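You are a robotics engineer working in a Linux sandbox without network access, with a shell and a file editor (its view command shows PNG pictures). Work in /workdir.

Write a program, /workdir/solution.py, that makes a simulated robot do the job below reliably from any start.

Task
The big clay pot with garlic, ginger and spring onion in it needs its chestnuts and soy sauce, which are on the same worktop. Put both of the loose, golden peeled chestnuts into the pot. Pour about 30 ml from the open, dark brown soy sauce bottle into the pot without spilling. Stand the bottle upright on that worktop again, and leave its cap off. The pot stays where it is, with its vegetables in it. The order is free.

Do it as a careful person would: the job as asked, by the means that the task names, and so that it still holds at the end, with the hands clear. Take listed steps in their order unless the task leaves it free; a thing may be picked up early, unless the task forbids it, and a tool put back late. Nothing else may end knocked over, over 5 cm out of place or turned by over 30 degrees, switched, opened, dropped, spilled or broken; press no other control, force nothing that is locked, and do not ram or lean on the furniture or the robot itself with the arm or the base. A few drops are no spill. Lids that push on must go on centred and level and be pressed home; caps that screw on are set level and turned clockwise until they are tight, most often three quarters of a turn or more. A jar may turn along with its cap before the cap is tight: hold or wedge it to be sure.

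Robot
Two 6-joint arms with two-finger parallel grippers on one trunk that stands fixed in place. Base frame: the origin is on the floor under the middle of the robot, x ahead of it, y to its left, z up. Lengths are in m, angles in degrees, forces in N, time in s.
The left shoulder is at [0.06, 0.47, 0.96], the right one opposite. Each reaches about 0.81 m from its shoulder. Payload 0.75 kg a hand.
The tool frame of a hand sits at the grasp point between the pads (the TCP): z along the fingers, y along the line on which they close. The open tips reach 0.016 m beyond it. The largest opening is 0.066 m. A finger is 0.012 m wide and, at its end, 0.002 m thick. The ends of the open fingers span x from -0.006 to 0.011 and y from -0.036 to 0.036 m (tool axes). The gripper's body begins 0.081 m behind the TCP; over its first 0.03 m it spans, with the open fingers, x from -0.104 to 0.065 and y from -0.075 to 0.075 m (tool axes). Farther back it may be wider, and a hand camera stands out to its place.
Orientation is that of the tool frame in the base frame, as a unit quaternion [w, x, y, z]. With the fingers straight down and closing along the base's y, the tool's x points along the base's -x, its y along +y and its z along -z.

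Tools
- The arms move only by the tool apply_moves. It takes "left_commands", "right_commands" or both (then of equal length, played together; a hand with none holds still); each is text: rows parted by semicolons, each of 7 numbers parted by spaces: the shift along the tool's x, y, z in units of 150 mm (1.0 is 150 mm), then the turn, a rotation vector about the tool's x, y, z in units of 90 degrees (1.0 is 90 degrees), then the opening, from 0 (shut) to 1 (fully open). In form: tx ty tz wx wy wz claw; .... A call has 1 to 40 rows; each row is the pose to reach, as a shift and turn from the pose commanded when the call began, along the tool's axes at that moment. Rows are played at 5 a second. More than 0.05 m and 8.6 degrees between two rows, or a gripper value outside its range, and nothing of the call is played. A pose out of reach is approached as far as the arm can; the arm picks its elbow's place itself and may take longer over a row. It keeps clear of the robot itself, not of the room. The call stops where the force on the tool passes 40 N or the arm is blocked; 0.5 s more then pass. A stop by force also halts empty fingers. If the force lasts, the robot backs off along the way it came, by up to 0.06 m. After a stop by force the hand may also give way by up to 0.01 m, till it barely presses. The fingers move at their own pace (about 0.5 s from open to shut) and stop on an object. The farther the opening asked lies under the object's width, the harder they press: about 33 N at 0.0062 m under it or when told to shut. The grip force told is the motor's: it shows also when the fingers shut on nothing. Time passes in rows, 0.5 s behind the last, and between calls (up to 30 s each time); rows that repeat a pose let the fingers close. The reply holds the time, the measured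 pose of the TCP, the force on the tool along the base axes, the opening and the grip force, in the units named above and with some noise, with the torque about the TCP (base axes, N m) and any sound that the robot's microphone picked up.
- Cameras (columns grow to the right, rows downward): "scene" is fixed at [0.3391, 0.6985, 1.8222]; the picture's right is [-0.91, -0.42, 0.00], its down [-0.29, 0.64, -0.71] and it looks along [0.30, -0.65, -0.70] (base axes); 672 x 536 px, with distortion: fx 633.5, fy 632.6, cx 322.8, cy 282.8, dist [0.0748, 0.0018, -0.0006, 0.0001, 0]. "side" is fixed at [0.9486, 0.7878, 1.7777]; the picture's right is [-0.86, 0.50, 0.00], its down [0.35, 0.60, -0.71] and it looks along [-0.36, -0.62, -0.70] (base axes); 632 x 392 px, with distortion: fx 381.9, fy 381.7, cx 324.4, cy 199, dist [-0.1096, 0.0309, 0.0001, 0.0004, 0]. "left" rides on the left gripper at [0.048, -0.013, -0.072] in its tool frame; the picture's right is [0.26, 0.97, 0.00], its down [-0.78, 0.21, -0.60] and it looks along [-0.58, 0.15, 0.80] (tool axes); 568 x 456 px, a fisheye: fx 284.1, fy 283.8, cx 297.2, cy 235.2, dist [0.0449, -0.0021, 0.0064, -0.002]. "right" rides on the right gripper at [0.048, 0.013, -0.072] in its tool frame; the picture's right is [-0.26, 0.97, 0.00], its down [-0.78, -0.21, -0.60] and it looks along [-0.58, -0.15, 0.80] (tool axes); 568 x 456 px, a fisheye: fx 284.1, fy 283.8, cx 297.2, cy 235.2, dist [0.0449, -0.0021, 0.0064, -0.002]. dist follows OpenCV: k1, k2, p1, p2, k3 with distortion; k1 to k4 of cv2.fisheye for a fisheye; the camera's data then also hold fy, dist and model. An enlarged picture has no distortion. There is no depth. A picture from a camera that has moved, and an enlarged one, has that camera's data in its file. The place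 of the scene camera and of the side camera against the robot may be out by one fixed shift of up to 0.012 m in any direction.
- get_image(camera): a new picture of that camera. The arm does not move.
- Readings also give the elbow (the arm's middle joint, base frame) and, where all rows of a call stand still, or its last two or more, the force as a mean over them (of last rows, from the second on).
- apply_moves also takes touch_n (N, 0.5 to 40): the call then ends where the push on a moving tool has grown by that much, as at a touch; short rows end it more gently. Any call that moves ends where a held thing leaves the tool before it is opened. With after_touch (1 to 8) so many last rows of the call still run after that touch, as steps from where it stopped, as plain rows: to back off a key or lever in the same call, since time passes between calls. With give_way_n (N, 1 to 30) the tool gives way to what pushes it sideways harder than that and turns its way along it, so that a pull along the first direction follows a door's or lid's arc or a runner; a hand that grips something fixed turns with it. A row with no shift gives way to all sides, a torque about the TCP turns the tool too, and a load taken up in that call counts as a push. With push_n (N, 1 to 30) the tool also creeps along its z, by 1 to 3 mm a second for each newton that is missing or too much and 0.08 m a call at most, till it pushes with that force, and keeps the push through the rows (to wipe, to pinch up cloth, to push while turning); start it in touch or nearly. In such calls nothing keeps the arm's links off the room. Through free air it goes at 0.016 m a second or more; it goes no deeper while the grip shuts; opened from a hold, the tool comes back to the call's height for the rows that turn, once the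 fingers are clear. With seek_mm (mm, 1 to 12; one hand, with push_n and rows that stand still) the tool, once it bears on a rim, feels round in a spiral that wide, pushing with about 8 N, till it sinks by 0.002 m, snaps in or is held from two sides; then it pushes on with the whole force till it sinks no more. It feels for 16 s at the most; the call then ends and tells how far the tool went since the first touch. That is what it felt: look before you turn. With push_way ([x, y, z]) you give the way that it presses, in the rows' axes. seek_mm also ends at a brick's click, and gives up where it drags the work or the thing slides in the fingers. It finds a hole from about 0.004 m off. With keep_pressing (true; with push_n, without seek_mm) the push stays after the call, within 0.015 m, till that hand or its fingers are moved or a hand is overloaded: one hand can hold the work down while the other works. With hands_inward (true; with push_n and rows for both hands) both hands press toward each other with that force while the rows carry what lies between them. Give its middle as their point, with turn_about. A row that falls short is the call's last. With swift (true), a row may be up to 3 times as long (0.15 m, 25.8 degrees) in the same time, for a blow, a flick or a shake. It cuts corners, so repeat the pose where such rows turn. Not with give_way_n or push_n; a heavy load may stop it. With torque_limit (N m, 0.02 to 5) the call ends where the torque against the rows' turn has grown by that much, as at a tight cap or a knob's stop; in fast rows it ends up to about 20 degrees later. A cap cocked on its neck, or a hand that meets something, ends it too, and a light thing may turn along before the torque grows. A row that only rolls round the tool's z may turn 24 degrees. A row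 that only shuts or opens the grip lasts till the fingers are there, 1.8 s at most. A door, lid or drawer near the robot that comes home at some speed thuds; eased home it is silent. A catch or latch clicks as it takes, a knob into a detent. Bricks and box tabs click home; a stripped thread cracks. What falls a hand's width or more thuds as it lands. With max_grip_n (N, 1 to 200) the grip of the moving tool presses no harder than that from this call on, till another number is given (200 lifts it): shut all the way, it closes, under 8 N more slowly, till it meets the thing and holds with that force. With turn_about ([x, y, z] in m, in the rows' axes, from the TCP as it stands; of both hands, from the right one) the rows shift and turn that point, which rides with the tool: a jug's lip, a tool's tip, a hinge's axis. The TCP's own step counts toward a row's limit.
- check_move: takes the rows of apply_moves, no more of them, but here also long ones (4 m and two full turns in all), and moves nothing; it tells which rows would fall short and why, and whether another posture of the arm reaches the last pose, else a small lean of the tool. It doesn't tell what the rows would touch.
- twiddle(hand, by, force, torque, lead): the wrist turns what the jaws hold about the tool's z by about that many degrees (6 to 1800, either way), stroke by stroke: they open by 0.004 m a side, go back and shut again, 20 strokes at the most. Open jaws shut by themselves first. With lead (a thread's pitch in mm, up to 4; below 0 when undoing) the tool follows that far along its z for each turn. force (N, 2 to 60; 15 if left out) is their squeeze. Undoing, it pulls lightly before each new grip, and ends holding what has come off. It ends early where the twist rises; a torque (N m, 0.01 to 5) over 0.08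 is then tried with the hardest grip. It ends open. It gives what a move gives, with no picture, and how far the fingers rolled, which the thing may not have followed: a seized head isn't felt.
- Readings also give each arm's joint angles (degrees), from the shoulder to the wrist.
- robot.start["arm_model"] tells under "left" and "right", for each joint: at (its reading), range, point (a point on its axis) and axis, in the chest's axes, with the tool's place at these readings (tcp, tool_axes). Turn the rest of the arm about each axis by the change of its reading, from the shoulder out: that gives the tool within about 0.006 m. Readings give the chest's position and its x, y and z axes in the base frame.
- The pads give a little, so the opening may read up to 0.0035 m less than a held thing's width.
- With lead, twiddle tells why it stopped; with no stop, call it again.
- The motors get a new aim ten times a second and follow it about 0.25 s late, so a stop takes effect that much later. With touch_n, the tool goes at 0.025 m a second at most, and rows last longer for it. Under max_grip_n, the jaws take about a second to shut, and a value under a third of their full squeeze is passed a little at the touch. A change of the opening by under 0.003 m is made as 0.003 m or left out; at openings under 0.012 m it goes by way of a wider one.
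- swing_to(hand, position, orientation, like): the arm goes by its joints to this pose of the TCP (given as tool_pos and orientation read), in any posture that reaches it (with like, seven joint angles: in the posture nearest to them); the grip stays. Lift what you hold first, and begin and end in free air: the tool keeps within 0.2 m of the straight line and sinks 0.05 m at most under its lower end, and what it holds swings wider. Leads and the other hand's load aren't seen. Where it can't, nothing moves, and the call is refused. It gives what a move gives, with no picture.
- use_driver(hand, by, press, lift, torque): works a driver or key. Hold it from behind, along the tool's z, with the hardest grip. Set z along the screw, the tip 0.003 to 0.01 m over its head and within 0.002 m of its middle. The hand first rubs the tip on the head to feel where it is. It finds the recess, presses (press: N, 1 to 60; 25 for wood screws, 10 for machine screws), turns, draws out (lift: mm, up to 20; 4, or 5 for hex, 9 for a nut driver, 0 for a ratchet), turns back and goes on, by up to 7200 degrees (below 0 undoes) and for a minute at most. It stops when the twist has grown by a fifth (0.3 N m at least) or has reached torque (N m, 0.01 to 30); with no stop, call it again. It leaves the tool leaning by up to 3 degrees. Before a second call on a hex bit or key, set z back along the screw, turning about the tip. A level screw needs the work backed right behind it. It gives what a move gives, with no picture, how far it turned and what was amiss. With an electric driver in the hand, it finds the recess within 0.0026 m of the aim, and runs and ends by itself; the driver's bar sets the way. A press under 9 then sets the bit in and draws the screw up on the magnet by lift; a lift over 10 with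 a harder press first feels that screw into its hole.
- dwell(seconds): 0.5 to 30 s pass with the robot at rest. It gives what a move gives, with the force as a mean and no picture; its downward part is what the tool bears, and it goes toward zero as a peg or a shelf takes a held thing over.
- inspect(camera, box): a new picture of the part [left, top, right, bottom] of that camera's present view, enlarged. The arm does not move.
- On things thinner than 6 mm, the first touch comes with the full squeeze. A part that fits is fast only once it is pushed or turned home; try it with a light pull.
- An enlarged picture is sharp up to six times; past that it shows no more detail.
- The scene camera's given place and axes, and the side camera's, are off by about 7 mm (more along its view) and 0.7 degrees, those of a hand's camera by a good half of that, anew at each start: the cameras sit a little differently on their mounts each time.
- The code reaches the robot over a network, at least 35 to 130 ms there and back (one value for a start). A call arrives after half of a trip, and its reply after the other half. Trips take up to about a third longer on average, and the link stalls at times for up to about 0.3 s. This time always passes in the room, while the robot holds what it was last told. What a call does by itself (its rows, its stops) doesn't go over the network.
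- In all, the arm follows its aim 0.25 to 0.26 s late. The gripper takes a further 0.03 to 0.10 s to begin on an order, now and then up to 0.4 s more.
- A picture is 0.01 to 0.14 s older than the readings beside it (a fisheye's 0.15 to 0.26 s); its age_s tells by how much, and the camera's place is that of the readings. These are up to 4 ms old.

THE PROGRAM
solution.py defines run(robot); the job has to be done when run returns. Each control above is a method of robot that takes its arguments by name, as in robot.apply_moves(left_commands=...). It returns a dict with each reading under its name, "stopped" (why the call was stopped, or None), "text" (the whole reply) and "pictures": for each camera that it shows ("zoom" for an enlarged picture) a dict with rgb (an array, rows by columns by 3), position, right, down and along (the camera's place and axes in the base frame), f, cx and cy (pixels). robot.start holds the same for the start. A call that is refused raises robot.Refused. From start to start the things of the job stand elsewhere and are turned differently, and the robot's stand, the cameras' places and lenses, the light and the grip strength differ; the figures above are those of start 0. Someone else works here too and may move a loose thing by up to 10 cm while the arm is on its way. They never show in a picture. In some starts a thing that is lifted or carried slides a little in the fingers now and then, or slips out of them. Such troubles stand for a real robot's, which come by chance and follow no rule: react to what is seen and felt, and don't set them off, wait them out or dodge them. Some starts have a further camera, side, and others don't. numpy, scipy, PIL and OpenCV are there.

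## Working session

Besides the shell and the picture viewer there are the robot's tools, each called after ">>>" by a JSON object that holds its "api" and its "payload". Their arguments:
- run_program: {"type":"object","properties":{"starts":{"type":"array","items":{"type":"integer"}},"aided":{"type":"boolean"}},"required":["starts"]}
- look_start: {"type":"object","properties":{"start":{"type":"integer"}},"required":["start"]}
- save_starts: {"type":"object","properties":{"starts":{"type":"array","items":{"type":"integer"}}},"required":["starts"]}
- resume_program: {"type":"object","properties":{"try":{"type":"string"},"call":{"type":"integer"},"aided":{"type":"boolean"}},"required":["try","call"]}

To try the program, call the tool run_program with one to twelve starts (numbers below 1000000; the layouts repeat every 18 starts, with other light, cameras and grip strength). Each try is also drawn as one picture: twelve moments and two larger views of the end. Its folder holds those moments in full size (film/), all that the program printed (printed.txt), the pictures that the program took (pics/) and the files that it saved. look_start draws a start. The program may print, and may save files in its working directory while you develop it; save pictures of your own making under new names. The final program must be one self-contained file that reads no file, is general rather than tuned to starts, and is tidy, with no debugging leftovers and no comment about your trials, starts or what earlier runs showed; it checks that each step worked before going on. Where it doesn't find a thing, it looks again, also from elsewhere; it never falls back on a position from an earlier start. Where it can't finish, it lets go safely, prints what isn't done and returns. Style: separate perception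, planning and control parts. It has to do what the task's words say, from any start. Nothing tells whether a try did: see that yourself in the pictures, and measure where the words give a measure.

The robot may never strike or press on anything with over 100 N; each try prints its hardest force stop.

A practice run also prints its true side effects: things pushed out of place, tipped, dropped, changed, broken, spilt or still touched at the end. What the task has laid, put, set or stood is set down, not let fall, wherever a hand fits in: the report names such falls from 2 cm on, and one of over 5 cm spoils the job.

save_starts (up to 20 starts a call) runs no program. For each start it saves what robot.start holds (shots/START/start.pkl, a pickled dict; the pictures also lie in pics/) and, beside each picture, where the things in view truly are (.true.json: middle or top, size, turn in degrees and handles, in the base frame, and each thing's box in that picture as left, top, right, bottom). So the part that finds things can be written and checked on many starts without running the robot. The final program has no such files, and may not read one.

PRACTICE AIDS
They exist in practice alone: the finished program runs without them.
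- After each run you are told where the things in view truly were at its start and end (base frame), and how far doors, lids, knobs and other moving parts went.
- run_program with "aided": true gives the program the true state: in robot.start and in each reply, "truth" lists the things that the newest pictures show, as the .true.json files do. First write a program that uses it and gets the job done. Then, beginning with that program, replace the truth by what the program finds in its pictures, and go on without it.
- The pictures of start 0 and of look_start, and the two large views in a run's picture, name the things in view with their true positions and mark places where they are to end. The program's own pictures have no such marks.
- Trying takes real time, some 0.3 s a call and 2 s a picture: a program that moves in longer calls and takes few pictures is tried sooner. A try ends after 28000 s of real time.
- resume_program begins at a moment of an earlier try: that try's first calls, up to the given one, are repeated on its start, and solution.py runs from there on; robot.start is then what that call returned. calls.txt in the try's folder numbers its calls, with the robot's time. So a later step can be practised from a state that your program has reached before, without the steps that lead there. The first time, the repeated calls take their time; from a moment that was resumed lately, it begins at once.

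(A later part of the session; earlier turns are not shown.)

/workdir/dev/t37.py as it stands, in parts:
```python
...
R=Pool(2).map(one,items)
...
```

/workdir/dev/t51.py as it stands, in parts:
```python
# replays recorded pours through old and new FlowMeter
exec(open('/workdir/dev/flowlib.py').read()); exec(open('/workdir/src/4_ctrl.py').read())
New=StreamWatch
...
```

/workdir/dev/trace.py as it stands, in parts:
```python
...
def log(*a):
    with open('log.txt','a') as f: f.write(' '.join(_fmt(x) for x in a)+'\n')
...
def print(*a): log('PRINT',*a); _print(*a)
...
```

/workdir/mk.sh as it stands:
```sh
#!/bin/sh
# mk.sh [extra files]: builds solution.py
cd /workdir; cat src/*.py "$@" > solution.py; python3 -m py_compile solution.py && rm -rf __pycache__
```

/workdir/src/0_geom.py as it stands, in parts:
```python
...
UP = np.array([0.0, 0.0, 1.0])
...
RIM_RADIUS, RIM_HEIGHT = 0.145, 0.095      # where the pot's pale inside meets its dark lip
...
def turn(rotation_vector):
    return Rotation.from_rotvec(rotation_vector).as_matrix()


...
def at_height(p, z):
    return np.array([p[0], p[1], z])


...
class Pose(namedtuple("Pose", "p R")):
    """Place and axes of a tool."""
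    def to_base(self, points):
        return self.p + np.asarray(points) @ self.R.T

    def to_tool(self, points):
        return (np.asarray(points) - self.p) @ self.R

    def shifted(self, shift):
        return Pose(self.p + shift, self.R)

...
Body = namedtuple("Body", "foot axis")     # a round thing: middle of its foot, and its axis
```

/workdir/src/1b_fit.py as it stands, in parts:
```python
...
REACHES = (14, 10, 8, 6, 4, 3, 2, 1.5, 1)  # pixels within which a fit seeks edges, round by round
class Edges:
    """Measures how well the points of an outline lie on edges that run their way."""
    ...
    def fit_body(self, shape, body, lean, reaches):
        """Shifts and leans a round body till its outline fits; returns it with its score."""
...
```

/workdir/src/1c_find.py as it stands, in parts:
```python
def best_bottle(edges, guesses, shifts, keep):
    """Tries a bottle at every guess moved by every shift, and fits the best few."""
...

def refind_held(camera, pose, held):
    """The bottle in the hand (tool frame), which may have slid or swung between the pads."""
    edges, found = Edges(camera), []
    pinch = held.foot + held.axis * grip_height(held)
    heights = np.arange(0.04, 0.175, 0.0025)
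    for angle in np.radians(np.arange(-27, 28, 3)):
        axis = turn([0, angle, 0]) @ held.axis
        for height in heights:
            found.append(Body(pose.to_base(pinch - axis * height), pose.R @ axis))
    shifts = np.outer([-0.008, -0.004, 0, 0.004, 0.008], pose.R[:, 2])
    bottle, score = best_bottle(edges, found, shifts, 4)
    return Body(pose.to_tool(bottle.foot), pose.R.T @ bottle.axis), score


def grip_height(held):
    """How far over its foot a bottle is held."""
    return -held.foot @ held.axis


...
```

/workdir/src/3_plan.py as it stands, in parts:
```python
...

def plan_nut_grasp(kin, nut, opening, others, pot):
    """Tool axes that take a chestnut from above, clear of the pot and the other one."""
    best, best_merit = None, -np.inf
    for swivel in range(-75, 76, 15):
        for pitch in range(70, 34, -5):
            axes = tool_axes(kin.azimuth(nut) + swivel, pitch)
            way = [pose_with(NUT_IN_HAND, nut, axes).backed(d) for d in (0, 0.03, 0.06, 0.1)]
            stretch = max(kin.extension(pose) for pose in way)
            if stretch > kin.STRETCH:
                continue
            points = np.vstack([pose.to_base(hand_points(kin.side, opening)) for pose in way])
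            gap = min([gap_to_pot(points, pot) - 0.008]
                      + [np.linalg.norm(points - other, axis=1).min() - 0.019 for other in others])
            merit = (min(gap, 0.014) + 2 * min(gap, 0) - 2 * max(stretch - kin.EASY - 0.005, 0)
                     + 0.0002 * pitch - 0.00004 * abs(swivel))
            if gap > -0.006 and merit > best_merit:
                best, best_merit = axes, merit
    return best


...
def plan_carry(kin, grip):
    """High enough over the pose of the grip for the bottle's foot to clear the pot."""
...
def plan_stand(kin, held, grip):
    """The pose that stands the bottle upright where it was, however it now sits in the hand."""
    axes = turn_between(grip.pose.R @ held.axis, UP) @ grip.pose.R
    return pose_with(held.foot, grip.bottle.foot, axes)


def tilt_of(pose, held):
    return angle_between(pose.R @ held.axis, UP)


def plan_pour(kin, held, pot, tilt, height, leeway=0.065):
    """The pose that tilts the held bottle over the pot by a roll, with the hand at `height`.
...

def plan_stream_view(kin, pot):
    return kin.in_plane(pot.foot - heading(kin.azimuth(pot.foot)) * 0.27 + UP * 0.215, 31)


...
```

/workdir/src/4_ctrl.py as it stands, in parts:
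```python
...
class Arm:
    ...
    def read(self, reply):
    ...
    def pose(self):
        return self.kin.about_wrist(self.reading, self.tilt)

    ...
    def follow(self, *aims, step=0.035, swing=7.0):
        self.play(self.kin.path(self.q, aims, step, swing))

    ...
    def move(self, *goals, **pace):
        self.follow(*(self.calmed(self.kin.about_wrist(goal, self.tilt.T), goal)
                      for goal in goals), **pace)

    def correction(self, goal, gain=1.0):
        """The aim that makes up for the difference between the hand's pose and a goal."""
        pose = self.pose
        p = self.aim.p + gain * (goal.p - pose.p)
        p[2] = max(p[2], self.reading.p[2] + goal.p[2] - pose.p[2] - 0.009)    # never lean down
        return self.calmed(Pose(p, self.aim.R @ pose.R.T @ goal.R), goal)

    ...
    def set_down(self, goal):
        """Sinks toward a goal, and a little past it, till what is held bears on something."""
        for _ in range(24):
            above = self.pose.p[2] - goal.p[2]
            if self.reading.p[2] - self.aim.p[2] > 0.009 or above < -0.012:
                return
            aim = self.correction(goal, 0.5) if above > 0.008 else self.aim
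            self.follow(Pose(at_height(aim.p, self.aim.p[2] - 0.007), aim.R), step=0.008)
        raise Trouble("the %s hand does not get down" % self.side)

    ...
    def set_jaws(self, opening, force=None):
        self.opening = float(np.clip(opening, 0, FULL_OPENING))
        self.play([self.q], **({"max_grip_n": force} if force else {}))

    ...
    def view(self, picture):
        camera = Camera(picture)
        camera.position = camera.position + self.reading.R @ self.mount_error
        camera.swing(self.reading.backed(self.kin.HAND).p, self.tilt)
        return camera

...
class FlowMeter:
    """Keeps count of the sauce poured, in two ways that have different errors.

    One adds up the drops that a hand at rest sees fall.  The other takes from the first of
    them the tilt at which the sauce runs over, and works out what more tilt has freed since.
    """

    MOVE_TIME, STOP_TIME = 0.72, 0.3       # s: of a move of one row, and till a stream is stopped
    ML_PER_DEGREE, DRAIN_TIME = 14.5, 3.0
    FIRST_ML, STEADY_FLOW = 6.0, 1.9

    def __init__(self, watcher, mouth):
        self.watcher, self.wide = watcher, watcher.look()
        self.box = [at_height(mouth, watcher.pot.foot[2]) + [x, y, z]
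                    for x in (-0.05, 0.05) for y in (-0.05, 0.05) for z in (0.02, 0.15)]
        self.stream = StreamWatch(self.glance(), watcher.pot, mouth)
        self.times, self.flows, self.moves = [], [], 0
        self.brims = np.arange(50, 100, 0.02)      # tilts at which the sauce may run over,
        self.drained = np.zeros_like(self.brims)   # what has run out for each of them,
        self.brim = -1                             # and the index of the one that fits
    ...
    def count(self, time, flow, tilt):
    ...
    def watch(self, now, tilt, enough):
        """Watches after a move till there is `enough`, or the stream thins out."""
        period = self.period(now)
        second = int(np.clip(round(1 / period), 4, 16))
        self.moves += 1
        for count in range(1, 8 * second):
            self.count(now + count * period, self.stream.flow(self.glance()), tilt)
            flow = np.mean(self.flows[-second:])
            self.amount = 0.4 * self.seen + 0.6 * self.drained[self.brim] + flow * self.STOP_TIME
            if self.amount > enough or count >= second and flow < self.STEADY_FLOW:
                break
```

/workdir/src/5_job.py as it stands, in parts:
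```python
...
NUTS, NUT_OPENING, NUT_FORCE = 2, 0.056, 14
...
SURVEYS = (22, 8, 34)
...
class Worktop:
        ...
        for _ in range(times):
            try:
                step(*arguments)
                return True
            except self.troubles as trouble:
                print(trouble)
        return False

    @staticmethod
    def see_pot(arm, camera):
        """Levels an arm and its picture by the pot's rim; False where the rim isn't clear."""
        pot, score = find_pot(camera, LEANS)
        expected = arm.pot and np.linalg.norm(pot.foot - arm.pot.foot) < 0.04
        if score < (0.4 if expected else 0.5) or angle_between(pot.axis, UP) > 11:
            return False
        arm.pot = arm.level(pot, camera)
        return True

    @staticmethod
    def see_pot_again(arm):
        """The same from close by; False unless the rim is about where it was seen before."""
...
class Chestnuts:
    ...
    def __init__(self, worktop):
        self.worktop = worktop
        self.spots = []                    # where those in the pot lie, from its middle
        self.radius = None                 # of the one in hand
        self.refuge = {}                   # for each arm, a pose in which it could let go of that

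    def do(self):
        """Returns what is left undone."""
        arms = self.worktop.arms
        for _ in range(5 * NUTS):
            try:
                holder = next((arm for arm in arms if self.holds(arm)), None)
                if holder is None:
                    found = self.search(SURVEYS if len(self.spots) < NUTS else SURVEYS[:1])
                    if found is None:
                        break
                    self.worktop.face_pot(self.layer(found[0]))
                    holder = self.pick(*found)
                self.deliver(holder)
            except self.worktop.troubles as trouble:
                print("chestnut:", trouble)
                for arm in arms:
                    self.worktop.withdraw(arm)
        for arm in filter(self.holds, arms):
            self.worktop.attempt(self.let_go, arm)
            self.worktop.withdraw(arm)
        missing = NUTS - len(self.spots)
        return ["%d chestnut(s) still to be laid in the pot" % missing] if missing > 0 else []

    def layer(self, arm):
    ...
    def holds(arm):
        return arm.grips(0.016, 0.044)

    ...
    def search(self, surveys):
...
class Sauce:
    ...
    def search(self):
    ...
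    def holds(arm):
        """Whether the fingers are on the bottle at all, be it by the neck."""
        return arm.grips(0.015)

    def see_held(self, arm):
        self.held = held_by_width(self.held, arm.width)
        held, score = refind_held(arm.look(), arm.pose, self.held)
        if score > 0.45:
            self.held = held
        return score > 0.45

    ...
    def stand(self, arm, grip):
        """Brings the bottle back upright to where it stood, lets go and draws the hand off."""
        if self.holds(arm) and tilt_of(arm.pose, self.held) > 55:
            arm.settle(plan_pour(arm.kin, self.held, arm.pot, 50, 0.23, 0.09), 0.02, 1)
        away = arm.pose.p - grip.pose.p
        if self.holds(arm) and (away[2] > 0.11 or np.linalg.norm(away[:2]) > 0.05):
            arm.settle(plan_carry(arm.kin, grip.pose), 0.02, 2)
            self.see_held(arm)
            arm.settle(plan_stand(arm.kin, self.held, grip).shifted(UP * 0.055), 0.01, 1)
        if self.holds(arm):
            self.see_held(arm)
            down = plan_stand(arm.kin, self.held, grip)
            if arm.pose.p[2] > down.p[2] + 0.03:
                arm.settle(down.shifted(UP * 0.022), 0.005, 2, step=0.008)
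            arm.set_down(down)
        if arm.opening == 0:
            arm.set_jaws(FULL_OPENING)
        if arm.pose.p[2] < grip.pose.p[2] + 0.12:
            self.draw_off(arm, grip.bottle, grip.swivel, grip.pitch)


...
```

```bash
cd /workdir && for r in 027 028 029 030; do echo -n "$r: "; grep -h -o "about [0-9]* ml" runs/${r}_*/printed.txt | awk '{printf "%s ",$2}'; echo; done; cat > dev/t65.py <<'EOF'
import glob,re,numpy as np
np.set_printoptions(suppress=True,linewidth=200)
for d in sorted(glob.glob('runs/02[89]_*')+glob.glob('runs/031*')):
    txt=open(d+'/log.txt').read()
    for p in txt.split('== stand')[1:]:
        p=p.split('\n==')[0]
        L=re.findall(r'#\d+ t([\d.]+) r n(\d+) Pose\(\[(.*?)\].*?err \[(.*?)\].*?q \[(.*?)\]',p)
        if len(L)>6 and float(L[0][2].split()[2])>1.07: print(d[9:],' | '.join('%.0f %s'%(1000*float(l[2].split()[2])-910,np.array(l[3].split(),float).astype(int)) for l in L[:5]),'x',L[4][2].split()[0])
EOF
python3 dev/t65.py
```

```text
027: 30 30 30 29 30 30 30 30 30 30 30 30 
028: 30 30 30 30 30 30 30 30 30 31 30 0 
029: 35 25 35 31 32 32 
030: 35 35 31 33 35 30 29 31 29 27 33 30 
start2012 210 [  3   2 -19] | 243 [  7   5 -24] | 163 [ 0  1 -1] | 106 [ 0  0 -1] | 99 [ 0 -2 -1] x 0.5631
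start2013 203 [  2   4 -27] | 242 [  7   4 -22] | 159 [-1  0 -3] | 106 [-1  1 -2] | 100 [ 0  1 -1] x 0.5462
start2014 190 [  5   6 -45] | 262 [  7   5 -26] | 240 [  7   2 -28] | 158 [ 1 -2 -8] | 112 [-2 -5 -7] x 0.5907
start2015 191 [  3   5 -40] | 263 [  3   3 -19] | 247 [  3   0 -15] | 156 [-2 -3  2] | 106 [-2 -2  2] x 0.5498
start2016 206 [  4   1 -26] | 232 [  9   5 -38] | 150 [  7   2 -33] | 137 [ 1 -1 -3] | 101 [-1 -2 -9] x 0.6657
start2017 191 [  6   7 -46] | 261 [  7   4 -23] | 242 [  5   1 -18] | 150 [ 0 -1 -1] | 98 [ 0 -2 -2] x 0.5534
start2018 209 [  4   1 -25] | 233 [  9   4 -28] | 148 [  3   0 -18] | 118 [ 0  1 -3] | 100 [ 0  0 -6] x 0.6331
start2020 191 [  6   8 -46] | 261 [  7   6 -25] | 159 [ 1  0 -3] | 105 [ 0  1 -2] | 98 [-1  1 -2] x 0.5546
start2021 184 [  6   8 -49] | 250 [ 11   6 -43] | 150 [  5   0 -30] | 132 [ 1 -1 -4] | 98 [ -1  -1 -11] x 0.6858
start2022 190 [  7   6 -46] | 265 [  6   6 -23] | 246 [  6   4 -20] | 155 [ 2 -2 -2] | 104 [ 1 -1 -2] x 0.5247
start2024 197 [  8   8 -45] | 248 [  9   7 -39] | 143 [  7   1 -35] | 136 [ 1 -1 -4] | 100 [ -1   0 -10] x 0.6435
start2035 200 [  8   5 -42] | 260 [  7   6 -23] | 155 [ 0 -1 -2] | 101 [ 1 -1 -2] | 94 [ 0  0 -2] x 0.5451
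start2037 191 [  5   8 -46] | 246 [  8   7 -38] | 171 [ 1 -1 -4] | 103 [ 1 -2 -4] | 96 [ 1 -2 -4] x 0.6774
start2042 197 [  7   9 -46] | 247 [ 10   6 -41] | 143 [  7   1 -35] | 134 [ 1 -2 -5] | 99 [ -1  -3 -11] x 0.6434
start2055 196 [  6   8 -47] | 244 [  9   6 -41] | 171 [ 1 -1 -5] | 99 [ 0 -1 -7] | 95 [ 0 -1 -4] x 0.6791
start2073 192 [  6   7 -48] | 247 [  9   6 -40] | 172 [ 1 -1 -5] | 101 [ 1 -2 -7] | 96 [ 0 -1 -5] x 0.6777
start4000 195 [  6   6 -45] | 264 [  7   6 -23] | 244 [  6   3 -23] | 158 [ 1  1 -2] | 105 [-2  2 -3] x 0.5521
start4001 234 [  0   0 -11] | 210 [  8   5 -43] | 242 [ 10   5 -43] | 164 [  4   0 -16] | 115 [ 1 -1 -5] x 0.6843
start4002 193 [  6   7 -45] | 261 [  7   6 -22] | 242 [  6   3 -19] | 150 [ 0  0 -1] | 100 [ 0 -1 -2] x 0.5253
start4003 199 [  6   7 -43] | 266 [  8   7 -23] | 242 [  6   5 -23] | 161 [ 1  0 -3] | 107 [ 1 -1 -2] x 0.5495
start4005 198 [  7   8 -46] | 261 [ 10   5 -30] | 143 [  4   3 -24] | 126 [ 1 -2 -2] | 99 [ 0 -2 -7] x 0.6289
start4006 236 [ 1  0 -9] | 210 [  7   6 -41] | 241 [  9   7 -40] | 165 [  1   3 -11] | 110 [ 1 -1 -2] x 0.6689
start4007 200 [  6   5 -43] | 257 [  9   5 -28] | 146 [  1   1 -20] | 122 [-1  1 -4] | 102 [-2  1 -7] x 0.6254
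start4008 199 [  5   5 -43] | 254 [  6   6 -28] | 147 [ -1   0 -16] | 113 [-3  0 -4] | 98 [-4  0 -9] x 0.6005
start4018 197 [  7   7 -45] | 266 [  7   6 -23] | 246 [  6   2 -22] | 160 [-2  0 -3] | 107 [-1  1 -3] x 0.5547
start4019 234 [  1   0 -12] | 212 [  8   4 -42] | 240 [  9   6 -44] | 175 [ 2  1 -6] | 109 [ 0 -1 -3] x 0.6872
start4020 200 [  7   7 -38] | 255 [  6   6 -24] | 157 [ 1  0 -2] | 102 [ 1 -2 -2] | 97 [ 1 -1 -1] x 0.5257
start4021 196 [  6   8 -44] | 270 [  8   6 -23] | 246 [  7   4 -23] | 164 [ 1 -1 -2] | 108 [ 1 -2 -3] x 0.5497
```

```bash
cd /workdir && cp -r src dev/src_031 && python3 - <<'EOF'
def sub(f,a,b):
    s=open(f).read(); assert s.count(a)==1,(f,a,s.count(a)); open(f,'w').write(s.replace(a,b))
import glob
f=[g for g in glob.glob('src/*.py') if 'def refind_held' in open(g).read()][0]
s=open(f).read(); a=s.index('def refind_held'); b=s.index('def grip_height')
open(f,'w').write(s[:a]+'''def refind_held(camera, pose, held):
    """The bottle in the hand (tool frame), which may have slid or swung between the pads."""
    edges = Edges(camera)
    as_before = Body(pose.to_base(held.foot), pose.R @ held.axis)
    fits = [edges.fit_body(bottle_outline, as_before, 0.08, REACHES[2:])]
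    if fits[0][1] < 0.62:
        pinch = held.foot + held.axis * grip_height(held)
        axes = [turn([0, angle, 0]) @ held.axis for angle in np.radians(np.arange(-27, 28, 3))]
        guesses = [Body(pose.to_base(pinch - axis * height), pose.R @ axis)
                   for axis in axes for height in np.arange(0.04, 0.175, 0.0025)]
        shifts = np.outer([-0.008, -0.004, 0, 0.004, 0.008], pose.R[:, 2])
        fits.append(best_bottle(edges, guesses, shifts, 4))
    bottle, score = max(fits, key=lambda item: item[1])
    return Body(pose.to_tool(bottle.foot), pose.R.T @ bottle.axis), score


'''+s[b:])
sub('src/4_ctrl.py','''        for _ in range(24):
            above = self.pose.p[2] - goal.p[2]
            if self.reading.p[2] - self.aim.p[2] > 0.009 or above < -0.012:
                return
            aim = self.correction(goal, 0.5) if above > 0.008 else self.aim
            self.follow(Pose(at_height(aim.p, self.aim.p[2] - 0.007), aim.R), step=0.008)
''','''        for _ in range(8):
            above = self.pose.p[2] - goal.p[2]
            if self.reading.p[2] - self.aim.p[2] > 0.009 or above < -0.012:
                return
            aim = self.correction(goal, 0.7) if above > 0.008 else self.aim
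            depth = min(self.reading.p[2] - above - 0.011, self.aim.p[2] - 0.006)
            self.follow(Pose(at_height(aim.p, depth), aim.R), step=0.008)
''')
sub('src/4_ctrl.py','''    FIRST_ML, STEADY_FLOW = 6.0, 1.9
''','''    FIRST_ML, STEADY_FLOW = 6.0, 1.9
    LAST_DROPS = 2.0                       # ml that leave the neck while it is tipped back
''')
sub('src/4_ctrl.py','''            self.amount = 0.4 * self.seen + 0.6 * self.drained[self.brim] + flow * self.STOP_TIME
''','''            self.amount = (0.4 * self.seen + 0.6 * self.drained[self.brim]
                           + flow * self.STOP_TIME + self.LAST_DROPS * self.running)
''')
s=open('src/5_job.py').read(); a=s.index('        if self.holds(arm) and tilt_of(arm.pose, self.held) > 55:'); b=s.index('        if arm.opening == 0:\n            arm.set_jaws(FULL')
open('src/5_job.py','w').write(s[:a]+'''        away = arm.pose.p - grip.pose.p
        if self.holds(arm) and (away[2] > 0.11 or np.linalg.norm(away[:2]) > 0.05):
            arm.move(*plan_return(arm.kin, self.held, arm.pot, arm.pose, grip))
            self.see_held(arm)
            arm.move(plan_stand(arm.kin, self.held, grip).shifted(UP * 0.035), step=0.025)
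        if self.holds(arm):
            self.see_held(arm)
            down = plan_stand(arm.kin, self.held, grip)
            if arm.pose.p[2] > down.p[2] + 0.045:
                arm.move(down.shifted(UP * 0.028), step=0.008)
            arm.set_down(down)
'''+s[b:])
sub('src/3_plan.py','''def plan_stream_view(''','''def plan_return(kin, held, pot, pose, grip):
    """Poses that right the bottle and take it back over its place, raised by the arm's sag."""
    way = [plan_pour(kin, held, pot, 50, 0.23, 0.09)] if tilt_of(pose, held) > 55 else []
    return [goal.shifted(UP * 0.03) for goal in way + [plan_carry(kin, grip.pose)]]


def plan_stream_view(''')
# chestnuts
sub('src/3_plan.py','def plan_nut_grasp(kin, nut, opening, others, pot):','def plan_nut_grasp(kin, nut, opening, others, pot, steepest):')
sub('src/3_plan.py','for pitch in range(70, 34, -5):','for pitch in range(steepest, 34, -5):')
sub('src/5_job.py','''        self.refuge = {}                   # for each arm, a pose in which it could let go of that
''','''        self.refuge = {}                   # for each arm, a pose in which it could let go of that
        self.setbacks = 0
        self.fallen_in = 0                 # how many slipped from the fingers over the pot
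''')
sub('src/5_job.py','''        for _ in range(5 * NUTS):
            try:
                holder = next((arm for arm in arms if self.holds(arm)), None)
                if holder is None:
                    found = self.search(SURVEYS if len(self.spots) < NUTS else SURVEYS[:1])
                    if found is None:
                        break
''','''        for _ in range(5 * NUTS):
            holder = next(filter(self.holds, arms), None)
            try:
                if holder is None:
                    found = self.search(SURVEYS if len(self.spots) < NUTS else SURVEYS[:1])
                    if found is None:
                        return self.undone(len(self.spots) + self.fallen_in)
''')
sub('src/5_job.py','''                print("chestnut:", trouble)
''','''                print("chestnut:", trouble)
                self.setbacks += 1
                self.fallen_in += bool(holder and self.lost_over_pot(holder))
''')
sub('src/5_job.py','''        missing = NUTS - len(self.spots)
        return ["%d chestnut(s) still to be laid in the pot" % missing] if missing > 0 else []
''','''        return self.undone(len(self.spots))

    @staticmethod
    def undone(in_pot):
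        return ["%d chestnut(s) still to be laid in the pot" % (NUTS - in_pot)] * (in_pot < NUTS)

    def lost_over_pot(self, holder):
        return (holder.opening == 0 and not any(map(self.holds, self.worktop.arms))
                and np.linalg.norm((holder.pose.p - holder.pot.foot)[:2]) < RIM_RADIUS)
''')
sub('src/5_job.py','''    @staticmethod
    def grasp_axes(arm, nut, nuts):
        others = [other for other in nuts if other is not nut]
        return plan_nut_grasp(arm.kin, nut, NUT_OPENING, others, arm.pot)
''','''    def grasp_axes(self, arm, nut, nuts):
        """After every second setback the hand comes at another slant, for another view."""
        others = [other for other in nuts if other is not nut]
        steepest = (70, 55, 45)[self.setbacks // 2 % 3]
        return plan_nut_grasp(arm.kin, nut, NUT_OPENING, others, arm.pot, steepest)
''')
EOF
./mk.sh dev/trace.py && awk 'length>100' src/*.py; grep -n "chestnut" runs/030_start3002/printed.txt
```

```text
1:chestnut: the right arm stopped in row 8 (right hand): the held thing left the tool; the commanded pose is now the measured one
3:Not done: 1 chestnut(s) still to be laid in the pot
```

```bash
cd /workdir && python3 - <<'EOF'
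def sub(f,a,b):
    s=open(f).read(); assert s.count(a)==1,(f,a,s.count(a)); open(f,'w').write(s.replace(a,b))
sub('src/5_job.py','''    def lost_over_pot(self, holder):
        return (holder.opening == 0 and not any(map(self.holds, self.worktop.arms))
                and np.linalg.norm((holder.pose.p - holder.pot.foot)[:2]) < RIM_RADIUS)
''','''    def empty_over_pot(self):
        """Whether no hand holds a chestnut, though one is shut over the pot's opening."""
        return not any(map(self.holds, self.worktop.arms)) and any(
            arm.opening == 0 and np.linalg.norm((arm.pose.p - arm.pot.foot)[:2]) < RIM_RADIUS
            for arm in self.worktop.arms if arm.pot)
''')
sub('src/5_job.py','bool(holder and self.lost_over_pot(holder))','holder is not None and self.empty_over_pot()')
EOF
./mk.sh dev/trace.py && python3 -c "
import ast;ast.parse(open('/workdir/solution.py').read())"
```

```text
(no output)
```

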